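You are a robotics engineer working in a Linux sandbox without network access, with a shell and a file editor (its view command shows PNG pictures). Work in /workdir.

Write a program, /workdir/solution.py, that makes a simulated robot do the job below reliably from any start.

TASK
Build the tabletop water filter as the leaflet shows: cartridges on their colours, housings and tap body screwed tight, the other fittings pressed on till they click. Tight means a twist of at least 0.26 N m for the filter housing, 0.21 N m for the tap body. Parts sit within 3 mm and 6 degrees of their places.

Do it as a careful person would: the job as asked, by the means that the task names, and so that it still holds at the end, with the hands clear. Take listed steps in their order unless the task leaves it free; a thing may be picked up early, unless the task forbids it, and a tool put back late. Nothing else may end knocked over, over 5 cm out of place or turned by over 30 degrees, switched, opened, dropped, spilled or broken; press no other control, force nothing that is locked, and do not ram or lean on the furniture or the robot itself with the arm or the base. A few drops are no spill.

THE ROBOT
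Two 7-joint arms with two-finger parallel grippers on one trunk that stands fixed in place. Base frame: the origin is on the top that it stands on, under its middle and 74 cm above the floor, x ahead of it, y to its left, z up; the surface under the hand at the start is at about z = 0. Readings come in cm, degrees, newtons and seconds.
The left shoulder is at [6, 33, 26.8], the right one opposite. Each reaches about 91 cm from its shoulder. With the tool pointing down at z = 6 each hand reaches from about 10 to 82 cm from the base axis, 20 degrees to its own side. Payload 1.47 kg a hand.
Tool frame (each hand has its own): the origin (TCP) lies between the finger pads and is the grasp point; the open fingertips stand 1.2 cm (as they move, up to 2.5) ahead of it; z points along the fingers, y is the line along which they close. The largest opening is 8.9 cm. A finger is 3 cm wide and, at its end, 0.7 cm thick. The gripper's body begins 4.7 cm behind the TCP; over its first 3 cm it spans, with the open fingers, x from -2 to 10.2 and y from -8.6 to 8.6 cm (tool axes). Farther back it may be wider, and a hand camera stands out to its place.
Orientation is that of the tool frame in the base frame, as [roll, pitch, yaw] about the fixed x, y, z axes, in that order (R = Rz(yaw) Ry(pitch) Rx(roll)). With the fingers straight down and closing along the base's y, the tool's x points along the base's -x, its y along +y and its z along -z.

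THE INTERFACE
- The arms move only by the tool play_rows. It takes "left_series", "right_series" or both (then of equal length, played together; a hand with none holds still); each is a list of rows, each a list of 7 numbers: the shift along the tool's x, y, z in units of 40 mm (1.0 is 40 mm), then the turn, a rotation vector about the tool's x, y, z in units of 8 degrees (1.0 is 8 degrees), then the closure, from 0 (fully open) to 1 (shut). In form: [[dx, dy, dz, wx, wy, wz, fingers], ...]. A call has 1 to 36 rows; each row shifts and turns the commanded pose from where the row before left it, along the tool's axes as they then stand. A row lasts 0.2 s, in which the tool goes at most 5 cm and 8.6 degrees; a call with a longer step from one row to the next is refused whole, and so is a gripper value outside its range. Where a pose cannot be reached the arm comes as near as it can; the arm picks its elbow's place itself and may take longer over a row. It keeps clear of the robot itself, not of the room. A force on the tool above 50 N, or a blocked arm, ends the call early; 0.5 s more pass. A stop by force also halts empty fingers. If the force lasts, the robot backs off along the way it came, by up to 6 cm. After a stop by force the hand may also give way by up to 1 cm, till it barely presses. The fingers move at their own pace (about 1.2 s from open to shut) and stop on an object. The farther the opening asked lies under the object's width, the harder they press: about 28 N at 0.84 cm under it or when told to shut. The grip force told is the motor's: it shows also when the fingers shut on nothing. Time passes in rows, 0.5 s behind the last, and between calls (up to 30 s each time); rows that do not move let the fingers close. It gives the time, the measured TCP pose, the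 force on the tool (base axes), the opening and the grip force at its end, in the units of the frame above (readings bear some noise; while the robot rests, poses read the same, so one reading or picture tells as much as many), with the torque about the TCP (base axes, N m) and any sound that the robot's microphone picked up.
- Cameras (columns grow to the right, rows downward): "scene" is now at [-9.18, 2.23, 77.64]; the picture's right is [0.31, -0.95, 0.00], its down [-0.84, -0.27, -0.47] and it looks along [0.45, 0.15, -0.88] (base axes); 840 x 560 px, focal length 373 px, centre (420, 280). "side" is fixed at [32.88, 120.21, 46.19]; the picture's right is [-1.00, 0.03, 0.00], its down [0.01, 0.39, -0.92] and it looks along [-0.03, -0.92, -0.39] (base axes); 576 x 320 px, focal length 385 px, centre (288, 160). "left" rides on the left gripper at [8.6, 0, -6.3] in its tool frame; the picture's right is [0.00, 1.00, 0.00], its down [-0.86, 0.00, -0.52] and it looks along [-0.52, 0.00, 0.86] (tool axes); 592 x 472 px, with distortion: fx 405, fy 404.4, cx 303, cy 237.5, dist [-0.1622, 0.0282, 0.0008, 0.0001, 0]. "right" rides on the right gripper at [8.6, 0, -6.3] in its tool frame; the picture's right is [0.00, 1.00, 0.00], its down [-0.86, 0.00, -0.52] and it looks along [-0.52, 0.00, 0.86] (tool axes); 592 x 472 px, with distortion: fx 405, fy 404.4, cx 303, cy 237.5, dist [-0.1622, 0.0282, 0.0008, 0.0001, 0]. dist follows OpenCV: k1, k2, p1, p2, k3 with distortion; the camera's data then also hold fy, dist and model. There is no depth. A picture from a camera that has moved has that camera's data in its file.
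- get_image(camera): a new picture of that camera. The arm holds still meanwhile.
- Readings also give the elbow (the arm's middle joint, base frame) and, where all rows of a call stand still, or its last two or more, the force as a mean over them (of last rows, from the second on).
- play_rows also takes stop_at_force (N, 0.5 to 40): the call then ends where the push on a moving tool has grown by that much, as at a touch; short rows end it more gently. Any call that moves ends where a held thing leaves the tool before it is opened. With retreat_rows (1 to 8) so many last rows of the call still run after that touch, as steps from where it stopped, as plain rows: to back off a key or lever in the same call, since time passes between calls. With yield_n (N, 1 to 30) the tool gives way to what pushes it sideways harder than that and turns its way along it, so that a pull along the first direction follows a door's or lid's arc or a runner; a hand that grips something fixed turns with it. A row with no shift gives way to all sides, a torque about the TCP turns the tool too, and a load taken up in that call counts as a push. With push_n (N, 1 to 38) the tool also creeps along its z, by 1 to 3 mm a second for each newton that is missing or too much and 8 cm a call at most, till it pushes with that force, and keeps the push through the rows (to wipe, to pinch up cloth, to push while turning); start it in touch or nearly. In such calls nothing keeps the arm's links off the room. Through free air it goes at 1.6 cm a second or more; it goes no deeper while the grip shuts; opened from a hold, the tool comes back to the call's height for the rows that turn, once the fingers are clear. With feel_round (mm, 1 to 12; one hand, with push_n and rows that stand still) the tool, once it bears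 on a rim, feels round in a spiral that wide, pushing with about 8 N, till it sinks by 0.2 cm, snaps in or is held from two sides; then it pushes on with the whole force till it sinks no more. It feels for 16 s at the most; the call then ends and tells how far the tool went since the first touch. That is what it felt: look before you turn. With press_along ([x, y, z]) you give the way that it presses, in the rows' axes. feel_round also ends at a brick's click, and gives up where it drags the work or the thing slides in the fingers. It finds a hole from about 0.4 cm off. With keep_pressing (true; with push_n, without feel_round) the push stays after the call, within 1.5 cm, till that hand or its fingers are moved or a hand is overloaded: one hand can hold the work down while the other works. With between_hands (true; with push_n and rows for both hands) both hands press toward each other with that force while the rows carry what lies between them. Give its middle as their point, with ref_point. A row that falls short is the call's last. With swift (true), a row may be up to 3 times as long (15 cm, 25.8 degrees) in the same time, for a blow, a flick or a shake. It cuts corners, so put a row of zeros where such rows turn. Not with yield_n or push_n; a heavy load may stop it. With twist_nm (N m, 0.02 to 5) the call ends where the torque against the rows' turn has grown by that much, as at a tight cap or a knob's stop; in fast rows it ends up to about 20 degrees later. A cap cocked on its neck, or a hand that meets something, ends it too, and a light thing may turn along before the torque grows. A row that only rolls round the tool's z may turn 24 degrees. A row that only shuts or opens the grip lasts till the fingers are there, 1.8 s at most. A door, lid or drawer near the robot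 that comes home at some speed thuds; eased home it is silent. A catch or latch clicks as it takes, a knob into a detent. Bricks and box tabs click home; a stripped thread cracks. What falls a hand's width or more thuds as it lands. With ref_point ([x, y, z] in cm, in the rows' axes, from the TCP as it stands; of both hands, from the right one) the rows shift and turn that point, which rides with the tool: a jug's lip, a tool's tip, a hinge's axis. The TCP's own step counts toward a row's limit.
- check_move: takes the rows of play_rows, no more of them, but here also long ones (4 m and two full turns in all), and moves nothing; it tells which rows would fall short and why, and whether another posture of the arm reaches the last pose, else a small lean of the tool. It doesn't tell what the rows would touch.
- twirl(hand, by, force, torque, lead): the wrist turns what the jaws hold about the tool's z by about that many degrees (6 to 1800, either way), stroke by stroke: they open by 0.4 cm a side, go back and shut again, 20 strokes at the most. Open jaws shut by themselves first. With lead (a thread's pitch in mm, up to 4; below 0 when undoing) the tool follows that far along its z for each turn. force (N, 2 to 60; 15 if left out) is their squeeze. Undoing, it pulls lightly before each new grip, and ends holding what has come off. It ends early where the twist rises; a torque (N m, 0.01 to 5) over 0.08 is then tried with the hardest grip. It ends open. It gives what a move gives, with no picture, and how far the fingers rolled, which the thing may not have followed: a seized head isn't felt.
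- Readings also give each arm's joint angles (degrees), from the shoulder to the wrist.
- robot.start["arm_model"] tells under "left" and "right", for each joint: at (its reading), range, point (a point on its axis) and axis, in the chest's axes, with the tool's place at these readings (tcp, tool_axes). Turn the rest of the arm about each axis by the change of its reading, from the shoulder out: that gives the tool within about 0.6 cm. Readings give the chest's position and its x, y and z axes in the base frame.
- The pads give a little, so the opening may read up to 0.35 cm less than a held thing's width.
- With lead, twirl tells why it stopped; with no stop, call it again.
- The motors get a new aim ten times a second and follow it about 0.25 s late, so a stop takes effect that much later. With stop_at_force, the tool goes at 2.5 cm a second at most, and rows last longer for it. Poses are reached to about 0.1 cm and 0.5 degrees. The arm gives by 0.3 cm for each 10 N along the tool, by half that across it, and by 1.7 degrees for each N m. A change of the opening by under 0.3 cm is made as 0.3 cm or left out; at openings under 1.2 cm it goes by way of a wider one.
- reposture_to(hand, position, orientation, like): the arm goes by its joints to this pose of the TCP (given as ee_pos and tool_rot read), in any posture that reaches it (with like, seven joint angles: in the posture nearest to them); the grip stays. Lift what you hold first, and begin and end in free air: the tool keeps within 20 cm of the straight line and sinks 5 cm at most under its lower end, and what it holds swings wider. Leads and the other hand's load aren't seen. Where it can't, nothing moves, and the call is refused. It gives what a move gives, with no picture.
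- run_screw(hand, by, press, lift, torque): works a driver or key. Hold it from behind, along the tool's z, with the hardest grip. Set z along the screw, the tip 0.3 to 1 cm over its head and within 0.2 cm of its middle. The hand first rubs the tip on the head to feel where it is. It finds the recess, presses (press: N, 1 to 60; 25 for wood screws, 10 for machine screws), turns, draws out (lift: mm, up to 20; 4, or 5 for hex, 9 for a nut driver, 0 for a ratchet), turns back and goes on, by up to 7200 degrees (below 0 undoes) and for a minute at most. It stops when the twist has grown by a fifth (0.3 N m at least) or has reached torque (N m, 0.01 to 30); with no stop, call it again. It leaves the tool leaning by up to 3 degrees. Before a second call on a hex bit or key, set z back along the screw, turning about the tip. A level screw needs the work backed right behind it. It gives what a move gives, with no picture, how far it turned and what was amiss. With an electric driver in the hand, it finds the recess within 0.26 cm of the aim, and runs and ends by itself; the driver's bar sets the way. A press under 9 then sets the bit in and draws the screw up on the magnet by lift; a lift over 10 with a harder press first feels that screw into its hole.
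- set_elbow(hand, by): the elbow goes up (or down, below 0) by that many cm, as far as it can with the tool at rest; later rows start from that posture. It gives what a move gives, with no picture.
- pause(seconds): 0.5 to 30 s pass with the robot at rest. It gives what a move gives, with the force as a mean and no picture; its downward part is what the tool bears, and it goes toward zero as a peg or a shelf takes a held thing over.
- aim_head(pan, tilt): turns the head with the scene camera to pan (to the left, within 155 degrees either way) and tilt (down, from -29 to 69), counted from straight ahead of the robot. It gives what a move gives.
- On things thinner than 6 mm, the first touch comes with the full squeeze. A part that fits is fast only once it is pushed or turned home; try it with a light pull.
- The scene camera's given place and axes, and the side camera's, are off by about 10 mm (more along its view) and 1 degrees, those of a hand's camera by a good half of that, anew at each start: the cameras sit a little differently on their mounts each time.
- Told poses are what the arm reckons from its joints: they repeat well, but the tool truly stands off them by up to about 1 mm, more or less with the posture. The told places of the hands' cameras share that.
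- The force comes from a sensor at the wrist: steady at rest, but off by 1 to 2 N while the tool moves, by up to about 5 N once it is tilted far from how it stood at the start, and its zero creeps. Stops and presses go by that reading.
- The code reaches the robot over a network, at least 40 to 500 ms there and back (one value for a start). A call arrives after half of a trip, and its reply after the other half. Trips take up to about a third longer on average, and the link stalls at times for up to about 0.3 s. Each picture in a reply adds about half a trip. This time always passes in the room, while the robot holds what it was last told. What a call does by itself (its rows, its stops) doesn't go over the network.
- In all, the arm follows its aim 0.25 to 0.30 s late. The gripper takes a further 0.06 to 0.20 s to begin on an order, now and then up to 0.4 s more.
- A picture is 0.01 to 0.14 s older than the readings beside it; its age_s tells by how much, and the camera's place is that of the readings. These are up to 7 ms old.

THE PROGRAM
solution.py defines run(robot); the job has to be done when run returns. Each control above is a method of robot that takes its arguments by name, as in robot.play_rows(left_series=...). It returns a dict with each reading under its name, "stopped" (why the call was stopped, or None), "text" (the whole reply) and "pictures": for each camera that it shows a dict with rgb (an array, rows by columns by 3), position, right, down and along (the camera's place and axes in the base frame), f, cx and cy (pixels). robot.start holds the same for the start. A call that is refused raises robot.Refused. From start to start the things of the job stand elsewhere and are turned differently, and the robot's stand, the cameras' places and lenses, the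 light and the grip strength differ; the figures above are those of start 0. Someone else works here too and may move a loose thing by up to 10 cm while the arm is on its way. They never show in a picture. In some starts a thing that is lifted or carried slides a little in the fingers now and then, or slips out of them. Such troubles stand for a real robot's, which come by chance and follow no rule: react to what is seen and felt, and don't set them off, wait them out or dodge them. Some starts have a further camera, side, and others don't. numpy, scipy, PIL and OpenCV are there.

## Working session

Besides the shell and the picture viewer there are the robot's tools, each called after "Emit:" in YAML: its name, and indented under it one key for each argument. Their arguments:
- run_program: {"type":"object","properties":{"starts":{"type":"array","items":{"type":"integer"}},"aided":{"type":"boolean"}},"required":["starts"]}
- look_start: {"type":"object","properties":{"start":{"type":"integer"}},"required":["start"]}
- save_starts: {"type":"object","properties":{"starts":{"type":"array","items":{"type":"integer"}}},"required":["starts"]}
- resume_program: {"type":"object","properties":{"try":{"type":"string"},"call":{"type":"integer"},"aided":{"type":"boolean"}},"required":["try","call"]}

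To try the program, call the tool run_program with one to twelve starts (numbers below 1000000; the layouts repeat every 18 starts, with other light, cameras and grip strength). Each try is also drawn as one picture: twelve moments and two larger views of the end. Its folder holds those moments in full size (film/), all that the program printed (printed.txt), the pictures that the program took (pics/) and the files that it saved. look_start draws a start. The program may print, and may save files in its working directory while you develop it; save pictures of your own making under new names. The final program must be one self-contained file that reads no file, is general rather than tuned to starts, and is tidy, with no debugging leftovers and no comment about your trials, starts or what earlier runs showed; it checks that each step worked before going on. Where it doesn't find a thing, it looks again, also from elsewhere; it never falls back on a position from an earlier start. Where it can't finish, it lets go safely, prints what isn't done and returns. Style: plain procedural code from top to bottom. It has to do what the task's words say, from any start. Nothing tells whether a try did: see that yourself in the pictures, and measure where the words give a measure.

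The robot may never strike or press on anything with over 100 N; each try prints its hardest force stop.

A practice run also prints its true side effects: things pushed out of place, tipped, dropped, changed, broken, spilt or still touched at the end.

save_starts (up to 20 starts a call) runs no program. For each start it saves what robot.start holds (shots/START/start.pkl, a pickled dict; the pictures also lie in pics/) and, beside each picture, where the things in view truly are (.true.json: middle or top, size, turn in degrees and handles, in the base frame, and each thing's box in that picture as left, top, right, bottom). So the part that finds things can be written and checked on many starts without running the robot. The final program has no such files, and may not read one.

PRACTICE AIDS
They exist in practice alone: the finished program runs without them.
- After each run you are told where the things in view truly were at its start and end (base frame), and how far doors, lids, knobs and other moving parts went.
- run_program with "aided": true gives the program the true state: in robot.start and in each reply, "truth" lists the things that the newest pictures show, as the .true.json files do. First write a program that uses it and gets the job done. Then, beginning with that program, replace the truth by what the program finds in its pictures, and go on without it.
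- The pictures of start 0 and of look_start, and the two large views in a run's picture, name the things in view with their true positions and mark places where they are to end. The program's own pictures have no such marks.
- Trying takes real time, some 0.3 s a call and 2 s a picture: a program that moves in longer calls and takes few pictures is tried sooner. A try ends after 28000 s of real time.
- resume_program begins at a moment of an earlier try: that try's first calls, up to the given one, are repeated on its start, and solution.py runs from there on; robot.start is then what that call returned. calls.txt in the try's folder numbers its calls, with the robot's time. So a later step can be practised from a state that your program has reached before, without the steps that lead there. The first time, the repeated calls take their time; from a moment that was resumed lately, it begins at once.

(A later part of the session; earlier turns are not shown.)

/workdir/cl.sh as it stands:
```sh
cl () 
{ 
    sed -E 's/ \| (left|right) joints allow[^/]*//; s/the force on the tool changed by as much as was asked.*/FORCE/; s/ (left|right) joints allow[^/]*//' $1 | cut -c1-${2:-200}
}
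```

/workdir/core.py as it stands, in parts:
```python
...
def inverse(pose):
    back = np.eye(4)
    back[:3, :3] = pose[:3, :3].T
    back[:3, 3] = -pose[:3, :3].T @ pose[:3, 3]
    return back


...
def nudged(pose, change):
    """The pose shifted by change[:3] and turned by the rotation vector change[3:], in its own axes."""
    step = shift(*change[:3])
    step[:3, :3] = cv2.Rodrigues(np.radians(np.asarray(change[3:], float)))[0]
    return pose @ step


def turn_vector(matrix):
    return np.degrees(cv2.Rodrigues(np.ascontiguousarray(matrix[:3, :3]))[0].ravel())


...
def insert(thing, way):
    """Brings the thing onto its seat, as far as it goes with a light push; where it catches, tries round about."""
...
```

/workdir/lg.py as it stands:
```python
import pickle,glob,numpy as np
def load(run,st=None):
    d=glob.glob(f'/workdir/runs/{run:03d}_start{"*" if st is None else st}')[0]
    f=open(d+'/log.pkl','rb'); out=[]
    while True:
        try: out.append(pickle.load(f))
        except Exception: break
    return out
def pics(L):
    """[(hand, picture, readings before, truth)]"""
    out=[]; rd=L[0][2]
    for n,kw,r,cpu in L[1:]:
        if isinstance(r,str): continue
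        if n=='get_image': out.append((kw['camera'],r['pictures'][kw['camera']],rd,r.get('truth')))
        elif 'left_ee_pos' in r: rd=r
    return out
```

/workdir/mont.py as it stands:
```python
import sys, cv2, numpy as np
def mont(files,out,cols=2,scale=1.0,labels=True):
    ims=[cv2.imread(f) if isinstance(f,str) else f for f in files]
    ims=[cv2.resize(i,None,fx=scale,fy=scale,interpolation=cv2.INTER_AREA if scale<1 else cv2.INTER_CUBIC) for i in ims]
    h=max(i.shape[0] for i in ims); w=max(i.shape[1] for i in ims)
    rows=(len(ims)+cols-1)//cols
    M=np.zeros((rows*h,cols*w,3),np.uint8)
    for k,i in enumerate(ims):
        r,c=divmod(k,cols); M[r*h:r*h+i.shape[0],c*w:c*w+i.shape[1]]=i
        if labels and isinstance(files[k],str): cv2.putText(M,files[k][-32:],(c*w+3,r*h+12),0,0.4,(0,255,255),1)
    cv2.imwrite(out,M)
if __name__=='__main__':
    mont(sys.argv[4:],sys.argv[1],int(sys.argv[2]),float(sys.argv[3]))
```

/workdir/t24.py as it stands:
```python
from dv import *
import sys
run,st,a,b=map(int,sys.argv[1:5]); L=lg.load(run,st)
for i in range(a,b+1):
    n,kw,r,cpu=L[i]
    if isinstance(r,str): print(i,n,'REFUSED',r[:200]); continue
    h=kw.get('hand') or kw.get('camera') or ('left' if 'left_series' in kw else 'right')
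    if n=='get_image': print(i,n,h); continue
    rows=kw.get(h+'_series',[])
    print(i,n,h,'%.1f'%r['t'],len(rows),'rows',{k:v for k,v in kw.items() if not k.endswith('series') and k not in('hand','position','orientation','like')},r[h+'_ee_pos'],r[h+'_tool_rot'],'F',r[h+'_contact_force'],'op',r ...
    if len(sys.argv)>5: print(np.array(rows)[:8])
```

```bash
cd /workdir; python3 t24.py 11 26 360 392 | cut -c1-200
```

```text
360 get_image right
361 play_rows right 775.8 14 rows {'stop_at_force': 3.5} [28.74, -14.18, 10.77] [-180.0, 0.4, 170.8] F [-1.7, -0.1, -1.0] op 2.8 27.4  stopped in row 9 (right hand): the force on the tool changed by a
362 play_rows right 777.3 4 rows {'push_n': 5, 'twist_nm': 0.273} [28.74, -14.16, 10.4] [180.0, 0.3, 140.9] F [-4.0, -2.8, 5.2] op 2.8 27.7  
363 play_rows right 779.2 1 rows {} [28.73, -14.17, 10.4] [180.0, 0.3, 140.9] F [-1.5, -0.3, 0.1] op 3.52 0.0  
364 play_rows right 781.7 6 rows {} [28.89, -14.17, 9.46] [-180.0, 0.2, -169.0] F [-0.8, -1.1, 0.6] op 2.8 27.8  
365 play_rows right 783.0 3 rows {'push_n': 5, 'twist_nm': 0.273} [28.89, -14.28, 9.42] [-180.0, 0.2, 140.7] F [-2.8, -5.8, 6.3] op 2.8 27.7  
366 play_rows right 784.5 1 rows {} [28.88, -14.28, 9.41] [-180.0, 0.2, 140.7] F [-1.5, 0.0, -0.2] op 3.47 0.1  
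367 play_rows right 787.2 6 rows {} [28.87, -14.17, 9.53] [179.9, 0.1, -169.2] F [-1.2, -3.0, 0.8] op 2.75 27.8  
368 play_rows right 788.4 3 rows {'push_n': 5, 'twist_nm': 0.273} [28.85, -14.26, 9.5] [180.0, 0.1, 141.0] F [-2.2, -7.8, 4.6] op 2.75 28.2  
369 play_rows right 790.0 1 rows {} [28.84, -14.26, 9.5] [179.9, 0.1, 141.1] F [-1.5, -0.1, -0.2] op 3.47 0.1  
370 play_rows right 792.6 6 rows {} [28.85, -14.19, 9.63] [-179.9, -0.3, -169.2] F [0.5, -6.1, 1.9] op 2.75 28.0  
371 play_rows right 793.8 3 rows {'push_n': 5, 'twist_nm': 0.273} [28.85, -14.25, 9.61] [-179.9, -0.3, 140.8] F [-2.1, -7.0, 4.1] op 2.75 27.6  
372 play_rows right 795.5 1 rows {} [28.85, -14.25, 9.61] [-179.9, -0.3, 140.8] F [-1.2, 0.1, 0.0] op 3.47 0.1  
373 play_rows right 798.0 6 rows {} [28.9, -14.16, 9.6] [-179.9, 0.0, -169.5] F [0.9, -7.6, 2.1] op 2.8 28.2  
374 play_rows right 799.2 3 rows {'push_n': 5, 'twist_nm': 0.273} [28.88, -14.25, 9.56] [-179.8, 0.0, 140.7] F [0.2, -12.0, 5.2] op 2.8 28.2  
375 play_rows right 801.1 1 rows {} [28.88, -14.25, 9.56] [-179.8, 0.0, 140.8] F [-1.4, 0.0, 0.1] op 3.47 0.1  
376 play_rows right 803.8 6 rows {} [28.84, -14.18, 9.63] [-179.9, 0.1, -169.5] F [1.4, -10.4, 3.1] op 2.8 28.0  
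377 play_rows right 805.1 3 rows {'push_n': 5, 'twist_nm': 0.273} [28.84, -14.22, 9.61] [-179.9, 0.2, 140.6] F [0.8, -13.8, 5.4] op 2.8 28.1  
378 play_rows right 806.8 1 rows {} [28.84, -14.23, 9.6] [-180.0, 0.2, 140.6] F [-1.3, -0.2, 0.1] op 3.52 0.1  
379 play_rows right 809.6 6 rows {} [28.86, -14.17, 9.64] [-179.8, 0.1, -169.3] F [2.0, -11.9, 3.2] op 2.8 27.6  
380 play_rows right 810.8 3 rows {'push_n': 5, 'twist_nm': 0.273} [28.85, -14.22, 9.62] [-179.8, 0.2, 140.9] F [2.3, -13.7, 3.0] op 2.8 28.2  
381 play_rows right 812.5 1 rows {} [28.85, -14.23, 9.62] [-179.8, 0.2, 140.9] F [-1.3, -0.3, 0.0] op 3.47 0.1  
382 play_rows right 815.1 6 rows {} [28.8, -14.2, 9.7] [179.7, 0.1, -169.1] F [1.7, -14.8, 4.0] op 2.8 27.8  
383 play_rows right 816.4 3 rows {'push_n': 5, 'twist_nm': 0.273} [28.79, -14.21, 9.68] [179.8, 0.0, 140.9] F [0.8, -13.6, 3.4] op 2.8 28.1  
384 play_rows right 817.8 1 rows {} [28.8, -14.21, 9.68] [179.8, 0.0, 141.0] F [-1.4, 0.0, 0.1] op 3.52 0.0  
385 play_rows right 820.4 6 rows {} [28.78, -14.19, 9.69] [179.9, -0.3, -168.9] F [-0.3, -15.0, 5.1] op 2.8 27.5  
386 play_rows right 821.7 3 rows {'push_n': 5, 'twist_nm': 0.273} [28.78, -14.19, 9.67] [180.0, -0.2, 140.9] F [0.9, -15.9, 3.8] op 2.8 28.1  
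387 play_rows right 823.5 1 rows {} [28.78, -14.19, 9.67] [179.9, -0.2, 141.2] F [-1.4, -0.1, -0.1] op 3.52 0.1  
388 play_rows right 826.2 6 rows {} [28.86, -14.15, 9.67] [-179.8, -0.3, -168.9] F [1.0, -14.1, 3.6] op 2.8 28.1  
389 play_rows right 827.5 3 rows {'push_n': 5, 'twist_nm': 0.273} [28.85, -14.23, 9.64] [-179.8, -0.2, 141.0] F [0.5, -16.3, 3.7] op 2.8 27.8  
390 play_rows right 829.3 1 rows {} [28.86, -14.23, 9.64] [-179.9, -0.2, 141.3] F [-1.7, -0.3, 0.1] op 3.52 0.0  
391 play_rows right 831.9 6 rows {} [28.79, -14.15, 9.7] [-179.6, 0.3, -169.2] F [1.8, -16.7, 5.1] op 2.75 28.5  
392 play_rows right 833.1 3 rows {'push_n': 5, 'twist_nm': 0.273} [28.79, -14.18, 9.68] [-179.7, 0.4, 140.9] F [0.9, -15.6, 4.6] op 2.75 28.1  
```

View /workdir/runs/011_start23/film.png

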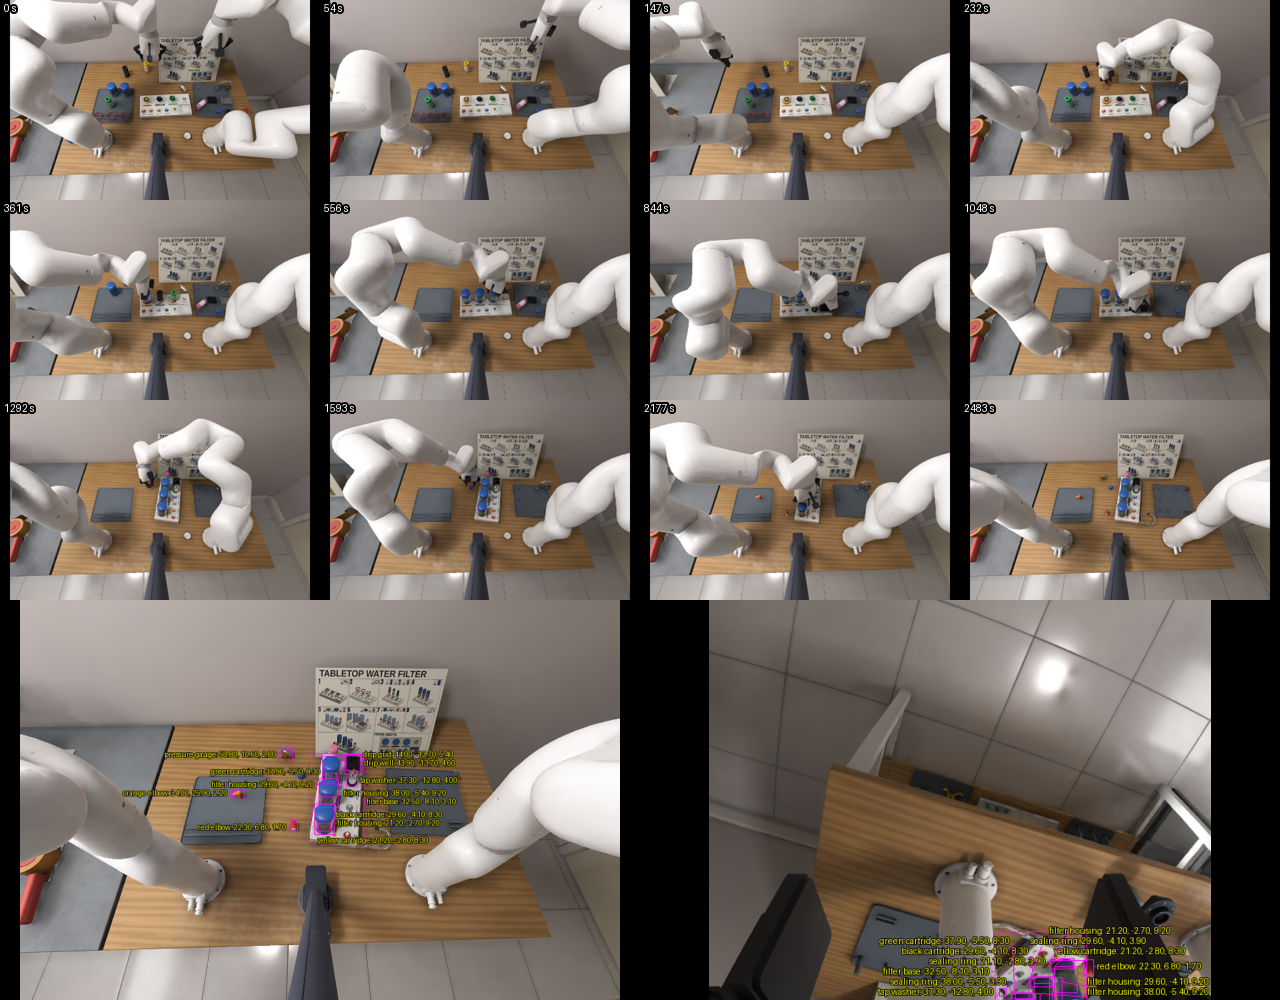

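```bash
cd /workdir; cat > t35.py <<'E'
from dv import *
import sys
from scipy.spatial.transform import Rotation as Ro
run,st,a,b=map(int,sys.argv[1:5]); L=lg.load(run,st)
def P(r,h):
    T=np.eye(4); T[:3,3]=r[h+'_ee_pos']; T[:3,:3]=Ro.from_euler('xyz',r[h+'_tool_rot'],degrees=True).as_matrix(); return T
prev=None
for i in range(a,b+1):
    n,kw,r,cpu=L[i]
    if n!='play_rows': continue
    h='left' if 'left_series' in kw else 'right'
    if prev is not None:
        T=P(prev,h); 
        for row in kw[h+'_series']:
            T=nudged(T,np.r_[np.array(row[:3])*4,np.array(row[3:6])*8])
        M=P(r,h)
        print(i,len(kw[h+'_series']),'aim',T[:3,3].round(2),'sent',(T-P(prev,h))[:3,3].round(2),'got',M[:3,3].round(2),'rot err',turn_vector(M@inverse(T)).round(1),'F',r[h+'_contact_force'],r[h+'_torque'],r[h+'_opening'],np.round(r[h+'_joint angles'][:3],1))
    prev=r
E
python3 t35.py 11 26 361 400; python3 - <<'E'
import sys; sys.path.insert(0,'/workdir')
import lg
L=lg.load(11,26)
for i in (382,383,384): print(L[i][2]['text']); print()
E
```

```text
362 4 aim [ 28.75 -14.14  10.77] sent [ 0.01  0.04 -0.  ] got [ 28.74 -14.16  10.4 ] rot err [0.1 0.1 0.1] F [-4.0, -2.8, 5.2] [-0.01, -0.21, 0.01] 2.8 [ 43.2 -22.5  -3.7]
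363 1 aim [ 28.74 -14.16  10.4 ] sent [0. 0. 0.] got [ 28.73 -14.17  10.4 ] rot err [0. 0. 0.] F [-1.5, -0.3, 0.1] [0.03, -0.23, 0.0] 3.52 [ 43.3 -22.6  -3.8]
364 6 aim [ 28.82 -14.18   9.72] sent [ 0.09 -0.01 -0.68] got [ 28.89 -14.17   9.46] rot err [ 0.  -0.2  0.1] F [-0.8, -1.1, 0.6] [-0.02, -0.21, 0.01] 2.8 [ 51.4 -21.2 -13.2]
365 3 aim [ 28.89 -14.17   9.46] sent [0. 0. 0.] got [ 28.89 -14.28   9.42] rot err [-0.2  0.  -0.3] F [-2.8, -5.8, 6.3] [-0.03, -0.21, 0.03] 2.8 [ 43.1 -20.7  -4. ]
366 1 aim [ 28.89 -14.28   9.42] sent [0. 0. 0.] got [ 28.88 -14.28   9.41] rot err [0. 0. 0.] F [-1.5, 0.0, -0.2] [-0.01, -0.22, 0.0] 3.47 [ 43.1 -20.8  -4. ]
367 6 aim [ 28.82 -14.18   9.72] sent [-0.06  0.1   0.31] got [ 28.87 -14.17   9.53] rot err [ 0.1 -0.1  0.1] F [-1.2, -3.0, 0.8] [-0.07, -0.27, -0.02] 2.75 [ 51.4 -21.3 -13.2]
368 3 aim [ 28.87 -14.17   9.53] sent [0. 0. 0.] got [ 28.85 -14.26   9.5 ] rot err [-0.2  0.   0.2] F [-2.2, -7.8, 4.6] [-0.03, -0.27, 0.03] 2.75 [ 43.1 -20.9  -4.1]
369 1 aim [ 28.85 -14.26   9.5 ] sent [0. 0. 0.] got [ 28.84 -14.26   9.5 ] rot err [ 0.1 -0.1  0.1] F [-1.5, -0.1, -0.2] [0.0, -0.22, 0.0] 3.47 [ 43.1 -20.9  -4.1]
370 6 aim [ 28.82 -14.18   9.72] sent [-0.02  0.08  0.22] got [ 28.85 -14.19   9.63] rot err [-0.2  0.3 -0.3] F [0.5, -6.1, 1.9] [-0.05, -0.2, 0.0] 2.75 [ 51.4 -21.2 -13.1]
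371 3 aim [ 28.85 -14.19   9.63] sent [0. 0. 0.] got [ 28.85 -14.25   9.61] rot err [ 0.3  0.  -0. ] F [-2.1, -7.0, 4.1] [0.04, -0.22, 0.01] 2.75 [ 43.2 -20.9  -4.3]
372 1 aim [ 28.85 -14.25   9.61] sent [0. 0. 0.] got [ 28.85 -14.25   9.61] rot err [0. 0. 0.] F [-1.2, 0.1, 0.0] [-0.02, -0.19, 0.0] 3.47 [ 43.1 -21.   -4.3]
373 6 aim [ 28.82 -14.18   9.72] sent [-0.03  0.07  0.11] got [ 28.9  -14.16   9.6 ] rot err [-0.1 -0.  -0.3] F [0.9, -7.6, 2.1] [-0.12, -0.21, 0.0] 2.8 [ 51.2 -21.1 -12.8]
374 3 aim [ 28.9  -14.16   9.6 ] sent [0. 0. 0.] got [ 28.88 -14.25   9.56] rot err [-0.1  0.1  0.2] F [0.2, -12.0, 5.2] [0.01, -0.3, 0.03] 2.8 [ 43.  -20.8  -4. ]
375 1 aim [ 28.88 -14.25   9.56] sent [0. 0. 0.] got [ 28.88 -14.25   9.56] rot err [ 0.  -0.   0.1] F [-1.4, 0.0, 0.1] [0.0, -0.22, -0.01] 3.47 [ 43.  -20.8  -4. ]
376 6 aim [ 28.82 -14.18   9.72] sent [-0.06  0.07  0.16] got [ 28.84 -14.18   9.63] rot err [-0.1 -0.1 -0.3] F [1.4, -10.4, 3.1] [-0.13, -0.23, 0.0] 2.8 [ 51.2 -21.5 -12.8]
377 3 aim [ 28.84 -14.18   9.63] sent [0. 0. 0.] got [ 28.84 -14.22   9.61] rot err [-0.1  0.   0.1] F [0.8, -13.8, 5.4] [-0.06, -0.23, 0.02] 2.8 [ 42.9 -21.   -3.7]
378 1 aim [ 28.84 -14.22   9.61] sent [0. 0. 0.] got [ 28.84 -14.23   9.6 ] rot err [ 0.1 -0.1  0. ] F [-1.3, -0.2, 0.1] [0.03, -0.19, -0.01] 3.52 [ 42.9 -21.1  -3.7]
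379 6 aim [ 28.82 -14.18   9.72] sent [-0.02  0.05  0.12] got [ 28.86 -14.17   9.64] rot err [-0.2 -0.1  0.1] F [2.0, -11.9, 3.2] [-0.27, -0.28, -0.01] 2.8 [ 51.1 -21.3 -12.6]
380 3 aim [ 28.86 -14.17   9.64] sent [0. 0. 0.] got [ 28.85 -14.22   9.62] rot err [-0.1  0.1  0.2] F [2.3, -13.7, 3.0] [-0.17, -0.25, -0.02] 2.8 [ 42.8 -20.9  -3.6]
381 1 aim [ 28.85 -14.22   9.62] sent [0. 0. 0.] got [ 28.85 -14.23   9.62] rot err [0. 0. 0.] F [-1.3, -0.3, 0.0] [0.04, -0.19, 0.0] 3.47 [ 42.8 -21.   -3.6]
382 6 aim [ 28.82 -14.18   9.72] sent [-0.03  0.05  0.1 ] got [ 28.8 -14.2   9.7] rot err [ 0.3 -0.   0. ] F [1.7, -14.8, 4.0] [-0.26, -0.26, 0.02] 2.8 [ 51.2 -21.8 -12.9]
383 3 aim [ 28.8 -14.2   9.7] sent [0. 0. 0.] got [ 28.79 -14.21   9.68] rot err [-0.2 -0.1 -0. ] F [0.8, -13.6, 3.4] [-0.26, -0.24, 0.0] 2.8 [ 42.8 -21.4  -3.6]
384 1 aim [ 28.79 -14.21   9.68] sent [0. 0. 0.] got [ 28.8  -14.21   9.68] rot err [-0.   0.   0.1] F [-1.4, 0.0, 0.1] [-0.01, -0.22, -0.01] 3.52 [ 42.8 -21.4  -3.6]
385 6 aim [ 28.82 -14.18   9.72] sent [0.02 0.03 0.04] got [ 28.78 -14.19   9.69] rot err [0.  0.3 0.1] F [-0.3, -15.0, 5.1] [-0.24, -0.27, -0.04] 2.8 [ 51.1 -21.4 -12.8]
386 3 aim [ 28.78 -14.19   9.69] sent [0. 0. 0.] got [ 28.78 -14.19   9.67] rot err [ 0.1 -0.2 -0.2] F [0.9, -15.9, 3.8] [-0.23, -0.3, 0.02] 2.8 [ 42.9 -21.2  -3.7]
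387 1 aim [ 28.78 -14.19   9.67] sent [0. 0. 0.] got [ 28.78 -14.19   9.67] rot err [ 0.1 -0.1  0.3] F [-1.4, -0.1, -0.1] [0.0, -0.21, -0.01] 3.52 [ 42.8 -21.2  -3.7]
388 6 aim [ 28.82 -14.18   9.72] sent [0.04 0.01 0.05] got [ 28.86 -14.15   9.67] rot err [-0.3  0.3 -0.1] F [1.0, -14.1, 3.6] [-0.2, -0.29, -0.03] 2.8 [ 50.9 -21.2 -12.5]
389 3 aim [ 28.86 -14.15   9.67] sent [0. 0. 0.] got [ 28.85 -14.23   9.64] rot err [ 0.2  0.  -0.1] F [0.5, -16.3, 3.7] [-0.06, -0.31, 0.03] 2.8 [ 42.7 -20.9  -3.7]
390 1 aim [ 28.85 -14.23   9.64] sent [0. 0. 0.] got [ 28.86 -14.23   9.64] rot err [ 0.1 -0.1  0.3] F [-1.7, -0.3, 0.1] [0.04, -0.25, 0.0] 3.52 [ 42.7 -21.   -3.7]
391 6 aim [ 28.82 -14.18   9.72] sent [-0.04  0.05  0.08] got [ 28.79 -14.15   9.7 ] rot err [-0.3 -0.4 -0.5] F [1.8, -16.7, 5.1] [-0.23, -0.29, -0.03] 2.75 [ 50.6 -21.6 -11.8]
392 3 aim [ 28.79 -14.15   9.7 ] sent [0. 0. 0.] got [ 28.79 -14.18   9.68] rot err [-0.1  0.2  0.1] F [0.9, -15.6, 4.6] [-0.44, -0.22, 0.02] 2.75 [ 42.5 -21.   -2.9]
393 1 aim [ 28.79 -14.18   9.68] sent [0. 0. 0.] got [ 28.8  -14.18   9.68] rot err [0.  0.  0.2] F [-1.4, -0.1, 0.2] [0.02, -0.2, 0.0] 3.47 [ 42.4 -21.   -3. ]
394 6 aim [ 28.82 -14.18   9.72] sent [ 0.02 -0.    0.04] got [ 28.76 -14.16   9.66] rot err [-0.1  0.1 -0.3] F [2.4, -15.7, 2.9] [-0.23, -0.26, -0.04] 2.8 [ 50.8 -21.5 -12.3]
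395 3 aim [ 28.76 -14.16   9.66] sent [0. 0. 0.] got [ 28.77 -14.17   9.64] rot err [ 0.1 -0.1  0.1] F [1.4, -15.0, 4.2] [-0.37, -0.25, 0.02] 2.8 [ 42.5 -21.1  -3.2]
396 1 aim [ 28.77 -14.17   9.64] sent [0. 0. 0.] got [ 28.77 -14.17   9.64] rot err [0.  0.  0.1] F [-1.6, -0.3, -0.1] [0.04, -0.23, -0.01] 3.47 [ 42.5 -21.1  -3.2]
397 6 aim [ 28.82 -14.18   9.72] sent [ 0.05 -0.01  0.08] got [ 28.86 -14.16   9.71] rot err [-0.   0.1 -0.3] F [1.9, -15.6, 5.1] [-0.36, -0.25, 0.01] 2.75 [ 50.7 -21.4 -12.2]
398 3 aim [ 28.86 -14.16   9.71] sent [0. 0. 0.] got [ 28.85 -14.22   9.7 ] rot err [ 0.  -0.1  0.3] F [0.5, -15.3, 4.4] [-0.45, -0.24, 0.03] 2.75 [ 42.4 -21.1  -3.3]
399 1 aim [ 28.85 -14.22   9.7 ] sent [0. 0. 0.] got [ 28.85 -14.22   9.7 ] rot err [-0.  -0.   0.1] F [-1.3, -0.3, 0.0] [0.04, -0.19, -0.01] 3.47 [ 42.4 -21.2  -3.2]
400 6 aim [ 28.82 -14.18   9.72] sent [-0.03  0.04  0.02] got [ 28.84 -14.14   9.63] rot err [ 0.1  0.  -0.3] F [1.9, -17.3, 3.7] [-0.19, -0.25, -0.01] 2.75 [ 50.7 -21.4 -12.3]
t: 815.1
left_ee_pos: [-11.69, 71.04, 43.97]
left_tool_rot: [179.9, 0.0, 114.8]
left_contact_force: [0.4, -0.2, -0.4]
left_mean force: [0.29, -0.1, -0.37]
left_torque: [0.06, 0.08, -0.02]
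left_opening: 8.83
left_gripper_force: 0.1
left_joint angles: [-111.1, -7.4, -3.4, 90.0, -0.4, 97.5, 0.3]
left_elbow: [5.21, 34.2, 56.49]
right_ee_pos: [28.8, -14.2, 9.7]
right_tool_rot: [179.7, 0.1, -169.1]
right_contact_force: [1.7, -14.8, 4.0]
right_mean force: [0.17, -9.92, 2.27]
right_torque: [-0.26, -0.26, 0.02]
right_opening: 2.8
right_gripper_force: 27.8
right_joint angles: [51.2, -21.8, -12.9, 162.0, -7.2, 39.3, -146.1]
right_elbow: [3.1, -38.53, 55.91]
right joints allow a turn about the tool's z of: [360.0, -70.0]
chest position: [-0.0, 0.02, 26.79]
chest axes: [[1.0, 0.0, 0.0], [0.0, 1.0, 0.0], [0.0, 0.0, 1.0]]
head pan, tilt: [-6.9, 59.6]

t: 816.4
left_ee_pos: [-11.68, 71.04, 43.98]
left_tool_rot: [179.9, 0.0, 114.8]
left_contact_force: [0.3, -0.2, -0.3]
left_torque: [0.06, 0.06, -0.02]
left_opening: 8.83
left_gripper_force: 0.0
left_joint angles: [-111.1, -7.5, -3.4, 90.0, -0.4, 97.5, 0.3]
left_elbow: [5.21, 34.2, 56.49]
right_ee_pos: [28.79, -14.21, 9.68]
right_tool_rot: [179.8, 0.0, 140.9]
right_contact_force: [0.8, -13.6, 3.4]
right_torque: [-0.26, -0.24, 0.0]
right_opening: 2.8
right_gripper_force: 28.1
right_joint angles: [42.8, -21.4, -3.6, 162.2, -2.1, 39.0, -99.8]
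right_elbow: [2.0, -37.22, 56.02]
right joints allow a turn about the tool's z of: [320.0, -120.0]
chest position: [-0.0, 0.02, 26.79]
chest axes: [[1.0, 0.0, 0.0], [0.0, 1.0, 0.0], [0.0, 0.0, 1.0]]
head pan, tilt: [-6.9, 59.6]

t: 817.8
left_ee_pos: [-11.68, 71.04, 43.97]
left_tool_rot: [179.9, 0.0, 114.8]
left_contact_force: [0.3, -0.3, -0.5]
left_mean force: [0.27, -0.12, -0.37]
left_torque: [0.08, 0.07, -0.02]
left_opening: 8.83
left_gripper_force: 0.1
left_joint angles: [-111.1, -7.5, -3.4, 90.0, -0.4, 97.5, 0.3]
left_elbow: [5.21, 34.2, 56.49]
right_ee_pos: [28.8, -14.21, 9.68]
right_tool_rot: [179.8, 0.0, 141.0]
right_contact_force: [-1.4, 0.0, 0.1]
right_mean force: [-1.59, -0.28, 0.02]
right_torque: [-0.01, -0.22, -0.01]
right_opening: 3.52
right_gripper_force: 0.0
right_joint angles: [42.8, -21.4, -3.6, 162.2, -2.0, 38.9, -100.0]
right_elbow: [2.0, -37.22, 56.02]
right joints allow a turn about the tool's z of: [320.0, -120.0]
chest position: [-0.0, 0.02, 26.79]
chest axes: [[1.0, 0.0, 0.0], [0.0, 1.0, 0.0], [0.0, 0.0, 1.0]]
head pan, tilt: [-6.9, 59.6]
```

```bash
cd /workdir; . ./cl.sh; for s in 23 26 24 25; do echo == $s; cl runs/011_start$s/notes.txt 140 | grep -E '^[0-9]' | grep -E 'drip (grid|well)|push 2.5' | cut -c1-140; done
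```

```text
== 23
277 616 push 2.50 [-0.10 0.10 -0.30] [-0.01 0 -0.10] 
282 622 PLAN drip well right False 0 0 6.60 0.80 [30.4 -46.7 0.50]
287 634 see drip well 0.44 [-0.05 -0.01 0.03 -0.10 -0.02 -0.27]
288 637 down drip well -0.10 [-0.04 -0.07 0.10 0.02 0.20 -0.30] None
289 639 grip drip well 6.61 27.1
293 646 held drip well 0.33 [-0.03 -0.02 0.05 0.07 -1.18 0.15] | 0.44 [-0.18 -0.01 0.20 0.29 -2.35 0.01]
294 650 set drip well 0.01
296 652 PLAN drip well left True 0 0.06 5.60 0.80 [43.8 7.83 0]
304 669 see drip well 0.41 [-0.24 0.24 -0.01 0.01 0.17 -0.14]
305 672 down drip well 0 [-0.01 -0.08 0 -0.01 0.27 0.05] None
306 674 grip drip well 5.60 27.5
308 678 held drip well 0.23 [-0.11 -0.04 -0.06 0.01 -0.72 -0.61] | 0.29 [-0.11 -0.05 0.06 0.04 -3.40 -0.03]
309 681 touch drip well 0.30 [-0.10 0.01] [-0.10 1.20 0.50 -0.03 0 0.01] 
310 682 push 2.50 [-0.30 1.60 2.50] [0.01 -0.01 0.01] 
312 685 felt drip well 0.29 [-0.11 0.01] 
315 688 after drip well 0.38 [-0.01 -0.03 0.18 0.33 0.09 -0.19] true [-0.06 -0.13 -0.10 0 92.0]
361 777 PLAN drip grid right True 15.0 15.0 1.30 0.80 [31.1 -37.5 0.50]
363 786 see drip grid 0.56 [-0.05 -0.03 0.01 0.04 0.05 -0.11]
364 789 down drip grid -0.03 [-0.06 -0.04 0.02 -0.15 -0.14 -0.23] None
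365 791 grip drip grid 1.29 27.5
369 796 held drip grid 0.37 [0.07 -0.01 -0.02 -0.02 -0.22 -0.16] | 0.40 [0.23 -0.03 -0.24 0.07 0.38 0.22]
370 800 touch drip grid 0.11 [-0.11 0.03] [-0.20 -0.20 1.00 0.05 0.02 0.01] 
373 802 after drip grid 0.61 [0.30 -0.06 0.74 -0.49 -0.15 -0.31] true [-0.02 -0.10 0.30 0 -88.0]
373 802 TROUBLE the drip grid does not sit right
374 804 PLAN drip grid left True 15.3 15.0 1.30 0.80 [23.7 -17.8 4.79]
383 822 see drip grid 0.62 [-0.02 0 0.01 0.45 0.08 -0.30]
384 825 down drip grid 0.03 [0.04 -0.04 -0.02 0.02 -0.05 -0.30] None
385 827 grip drip grid 0 21.3
385 827 TROUBLE the fingers did not get the drip grid
387 830 PLAN drip grid left True 15.1 15.0 1.30 0.80 [23.7 -17.8 4.79]
389 833 see drip grid 0.60 [-0.02 -0.06 -0.02 -0.02 -0.03 0.92]
390 836 down drip grid -0.01 [-0.02 -0.01 0 0.19 0.10 0.13] None
391 838 grip drip grid 1.23 28.0
393 839 held drip grid 0.40 [-0.03 0 0.01 0.01 0.47 -1.50] | 0.46 [-0.23 0.02 0.17 -0.17 0.28 -1.43]
394 843 touch drip grid 0.80 [-0.05 0.02] [0.60 0.20 1.70 -0.02 0.06 -0.01] 
396 846 felt drip grid 0.81 [-0.02 0.02] 
398 850 touch drip grid 0.79 [-0.11 0.06] [0.20 -0.10 1.10 0.02 -0.02 0] 
400 852 felt drip grid 0.78 [-0.15 0.07] 
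402 856 touch drip grid 0.80 [0.20 0.06] [-0.10 -0.20 1.00 0.01 -0.03 0.02] 
404 859 felt drip grid 0.80 [0.25 0.06] 
406 863 touch drip grid 0.79 [-0.08 0.15] [0 0.40 0.70 -0.06 -0.02 0.02] 
407 864 push 2.50 [-0.10 -0.60 2.20] [0.01 0.06 0.01] 
409 866 felt drip grid 0.81 [-0.13 0.21] 
411 870 touch drip grid 0.81 [0.18 -0.08] [0 0.10 1.30 -0.01 -0.01 0] 
413 873 felt drip grid 0.80 [0.18 -0.11] 
415 877 touch drip grid 0.79 [0.16 0.09] [0.10 0.30 1.00 -0.03 -0.01 0.01] 
417 879 felt drip grid 0.79 [0.11 0.11] 
419 883 touch drip grid 0.80 [0.07 -0.08] [0.20 0.30 1.30 -0.04 0.01 0] 
421 886 felt drip grid 0.78 [0.07 -0.09] 
423 889 touch drip grid 0.78 [-0.27 0.02] [0.20 0.40 1.00 -0.03 0.02 0] 
425 892 felt drip grid 0.78 [-0.32 0.04] 
427 896 touch drip grid 0.78 [0.35 0.02] [0.40 -0.50 0.70 0.03 0.03 0] 
428 897 push 2.50 [0 -0.20 2.20] [0 -0.02 -0.01] 
430 900 felt drip grid 0.78 [0.40 0.02] 
431 900 TROUBLE the drip grid does not go onto its seat
436 908 held drip grid 0.14 [-0.04 0.01 -0.01 -0.01 -0.14 0.31] | 0.41 [-0.22 -0.01 0.47 0.14 -17.1 0.63]
438 910 held drip grid 0.40 [0 -0.01 0 0.01 0.03 0.73] | 0.38 [-0.53 0.03 0.77 -0.25 -6.67 -1.52]
439 913 set drip grid 0.32
441 916 PLAN drip grid left True 15.0 15.0 1.30 0.80 [43.7 7.72 0]
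443 918 see drip grid 0.60 [-0.11 0.03 0.01 -0.06 0.13 -0.97]
444 921 down drip grid -0.02 [-0.05 0 0.01 0.28 0.04 -0.21] None
445 923 grip drip grid 1.23 28.1
447 927 held drip grid 0.46 [0 -0.01 -0.01 0.02 0.07 0.52] | 0.49 [0.15 0.01 -0.16 -0.18 0.62 0.33]
448 932 touch drip grid 0.11 [0.04 -0.05] [-0.60 0.20 0.90 -0.01 -0.10 0.01] 
451 934 after drip grid 0.55 [0.14 0.09 0.21 -0.25 1.42 0.23] true [-0.07 -0.26 0.30 0 -88.0]
== 26
229 509 PLAN drip well right True 0 0.11 6.60 0.80 [34.8 -50.9 0.50]
234 520 see drip well 0.38 [0.02 -0.06 0.04 -0.15 -0.04 -0.28]
235 523 down drip well 0.02 [-0.08 -0.01 -0.02 0.14 0.25 0.08] None
236 525 grip drip well 6.59 27.7
239 534 held drip well 0.36 [0 -0.02 0.03 -0.01 -1.05 0.11] | 0.39 [-0.07 -0.06 0.11 -0.06 -1.67 0.02]
240 537 touch drip well 0.09 [0.02 0] [-0.20 0.20 1.10 -0.06 0.02 0.01] 
243 539 after drip well 0.42 [-0.02 0.02 0.04 -0.24 -0.62 0.27] true [0.19 0.08 -0.10 0 91.0]
281 619 PLAN drip grid right True 15.0 14.9 1.30 0.80 [35.6 -41.7 0.50]
283 624 see drip grid 0.53 [0.01 0.30 0.31 4.89 2.00 -1.82]
284 627 down drip grid 0.05 [-0.01 -0.07 -0.05 0.18 -0.17 -0.04] None
285 628 grip drip grid 1.31 27.9
287 631 held drip grid 0.35 [-0.01 0.02 -0.02 -0.03 -0.41 -2.37] | 0.37 [0 0.02 -0.01 -0.33 -0.88 -2.42]
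288 635 touch drip grid 0.47 [-0.03 0.08] [-0.20 -0.10 0 0.01 -0.02 0.02] 
291 637 after drip grid 0.62 [-0.03 0.04 0.54 -1.60 0.43 1.23] true [0.06 0.15 0.30 0 -89.0]
291 637 TROUBLE the drip grid does not sit right
292 638 PLAN drip grid left True 13.8 14.9 1.30 0.80 [29.1 -20.8 4.49]
301 655 see drip grid 0.51 [-0.04 -0.07 0.01 1.54 -0.47 -0.78]
302 658 down drip grid 0.05 [0.11 -0.04 -0.02 -0.14 0.26 0.12] None
303 660 grip drip grid 1.28 27.8
305 661 held drip grid 0.37 [-0.05 0 0 -0.01 0.08 -0.02] | 0.38 [-0.30 0.01 0.23 0 0.11 0.99]
306 665 touch drip grid 0.50 [0.05 -0.02] [0.10 0.40 0.90 -0.02 0 0] 
309 667 after drip grid 0.62 [0.06 -0.01 0.66 -1.09 0.11 -0.13] true [-0.09 0.04 0.30 0 -90.0]
309 667 TROUBLE the drip grid does not sit right
310 668 PLAN drip grid left True 15.4 14.9 1.30 0.80 [29.1 -20.8 4.63]
312 672 see drip grid 0.60 [0.08 -0.07 0.07 1.08 -0.21 -0.78]
313 675 down drip grid 0.06 [-0.03 -0.03 -0.07 -0.07 0 0.15] None
314 677 grip drip grid 0 22.3
314 677 TROUBLE the fingers did not get the drip grid
316 679 PLAN drip grid left True 30.0 29.9 1.30 0.80 [29.0 -20.9 4.70]
318 682 see drip grid 0.51 [0.29 0.23 0.18 -0.05 -0.04 1.46]
319 685 down drip grid -0.09 [-0.06 0.02 0.07 -0.08 -0.15 0.04] None
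320 687 grip drip grid 1.09 27.9
325 694 finds drip grid [[0.48 [35.0 -14.0 5.02] 1.00]]
325 694 ERROR drip grid Trouble('no hand finds a way to move it') 
== 24
304 767 push 2.50 [2.50 -1.20 2.40] [-0.02 0 0] 
311 777 PLAN drip well right True 0 0 6.60 0.80 [31.8 -46.9 0.50]
314 791 see drip well 0.38 [-0.02 -0.07 0.05 0.02 -0.06 -0.22]
315 795 down drip well -0.03 [-0.08 0.01 0.03 -0.34 -0.12 -0.15] None
316 798 grip drip well 6.61 27.3
318 804 held drip well 0.37 [0.03 -0.03 0.02 0.06 -1.24 -0.14] | 0.40 [-0.02 -0.06 0.07 0.18 -1.74 -0.05]
319 808 touch drip well 0.40 [0.04 0.05] [0.20 -0.10 0.10 0.01 0.04 -0.01] 
320 809 push 2.50 [0.40 0.40 0.10] [0 -0.10 -0.13] 
322 813 felt drip well 0.09 [0.04 0] 
325 816 after drip well 0.43 [-0.04 -0.05 -0.08 -1.13 -0.30 0.49] true [0.14 -0.07 -0.10 0 90.0]
362 892 PLAN drip grid right True 15.0 15.0 1.30 0.80 [31.7 -37.6 0.50]
364 899 see drip grid 0.53 [-0.15 -0.12 0.01 -0.04 0.12 0.50]
365 903 down drip grid -0.02 [0.02 0.02 0.03 -0.02 0.12 0.12] None
366 905 grip drip grid 1.25 28.0
370 911 held drip grid 0.47 [-0.04 -0.02 -0.01 0.05 -0.05 0.65] | 0.49 [0.18 0.02 -0.21 -0.26 0.51 0.57]
371 916 touch drip grid 0.02 [-0.07 0.03] [0.10 0.20 1.20 0.02 0 0] 
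374 919 after drip grid 0.56 [0.10 -0.09 0.29 -0.43 1.12 0.41] true [0.04 -0.13 0.30 0 -90.0]
== 25
251 557 push 2.50 [0 -0.20 -0.10] [0.01 0.01 -0.12] 
256 563 PLAN drip well left True 15.0 15.1 6.60 0.80 [34.6 -33.0 0.50]
258 569 see drip well 0.49 [0.05 -0.14 0 0.09 0.05 -0.35]
259 572 down drip well 0.06 [0.06 0.07 -0.05 0.36 0.01 -0.04] None
260 574 grip drip well 6.60 26.8
262 578 held drip well 0.33 [0.01 -0.01 0 -0.10 0.14 0.48] | 0.38 [-0.24 0 0.26 0.11 -2.12 0.96]
263 581 touch drip well 0.08 [0.04 -0.04] [-0.30 0.20 1.00 0.01 -0.02 0.01] 
266 584 after drip well 0.55 [-0.09 0.02 0.07 0.13 0.08 0.32] true [0.10 -0.06 -0.10 0 -92.0]
311 669 PLAN drip grid left True 15.0 15.2 1.30 0.80 [34.9 -23.7 0.50]
321 692 see drip grid 0.52 [-0.06 -0.09 0.01 -0.03 0.02 -0.94]
322 696 down drip grid 0.02 [0.04 -0.06 -0.01 -0.13 -0.06 0.17] None
323 698 grip drip grid 1.27 28.1
325 701 held drip grid 0.48 [-0.06 0.02 -0.02 -0.04 -0.09 -0.14] | 0.48 [-0.02 0.02 -0.07 -0.24 -0.22 -0.04]
326 706 touch drip grid 0.01 [0.06 -0.01] [-0.30 0.40 1.20 -0.04 -0.01 -0.01] 
329 709 after drip grid 0.58 [0.10 0.14 0.15 -1.21 1.50 0.43] true [0.11 -0.13 0.30 0 -92.0]
```

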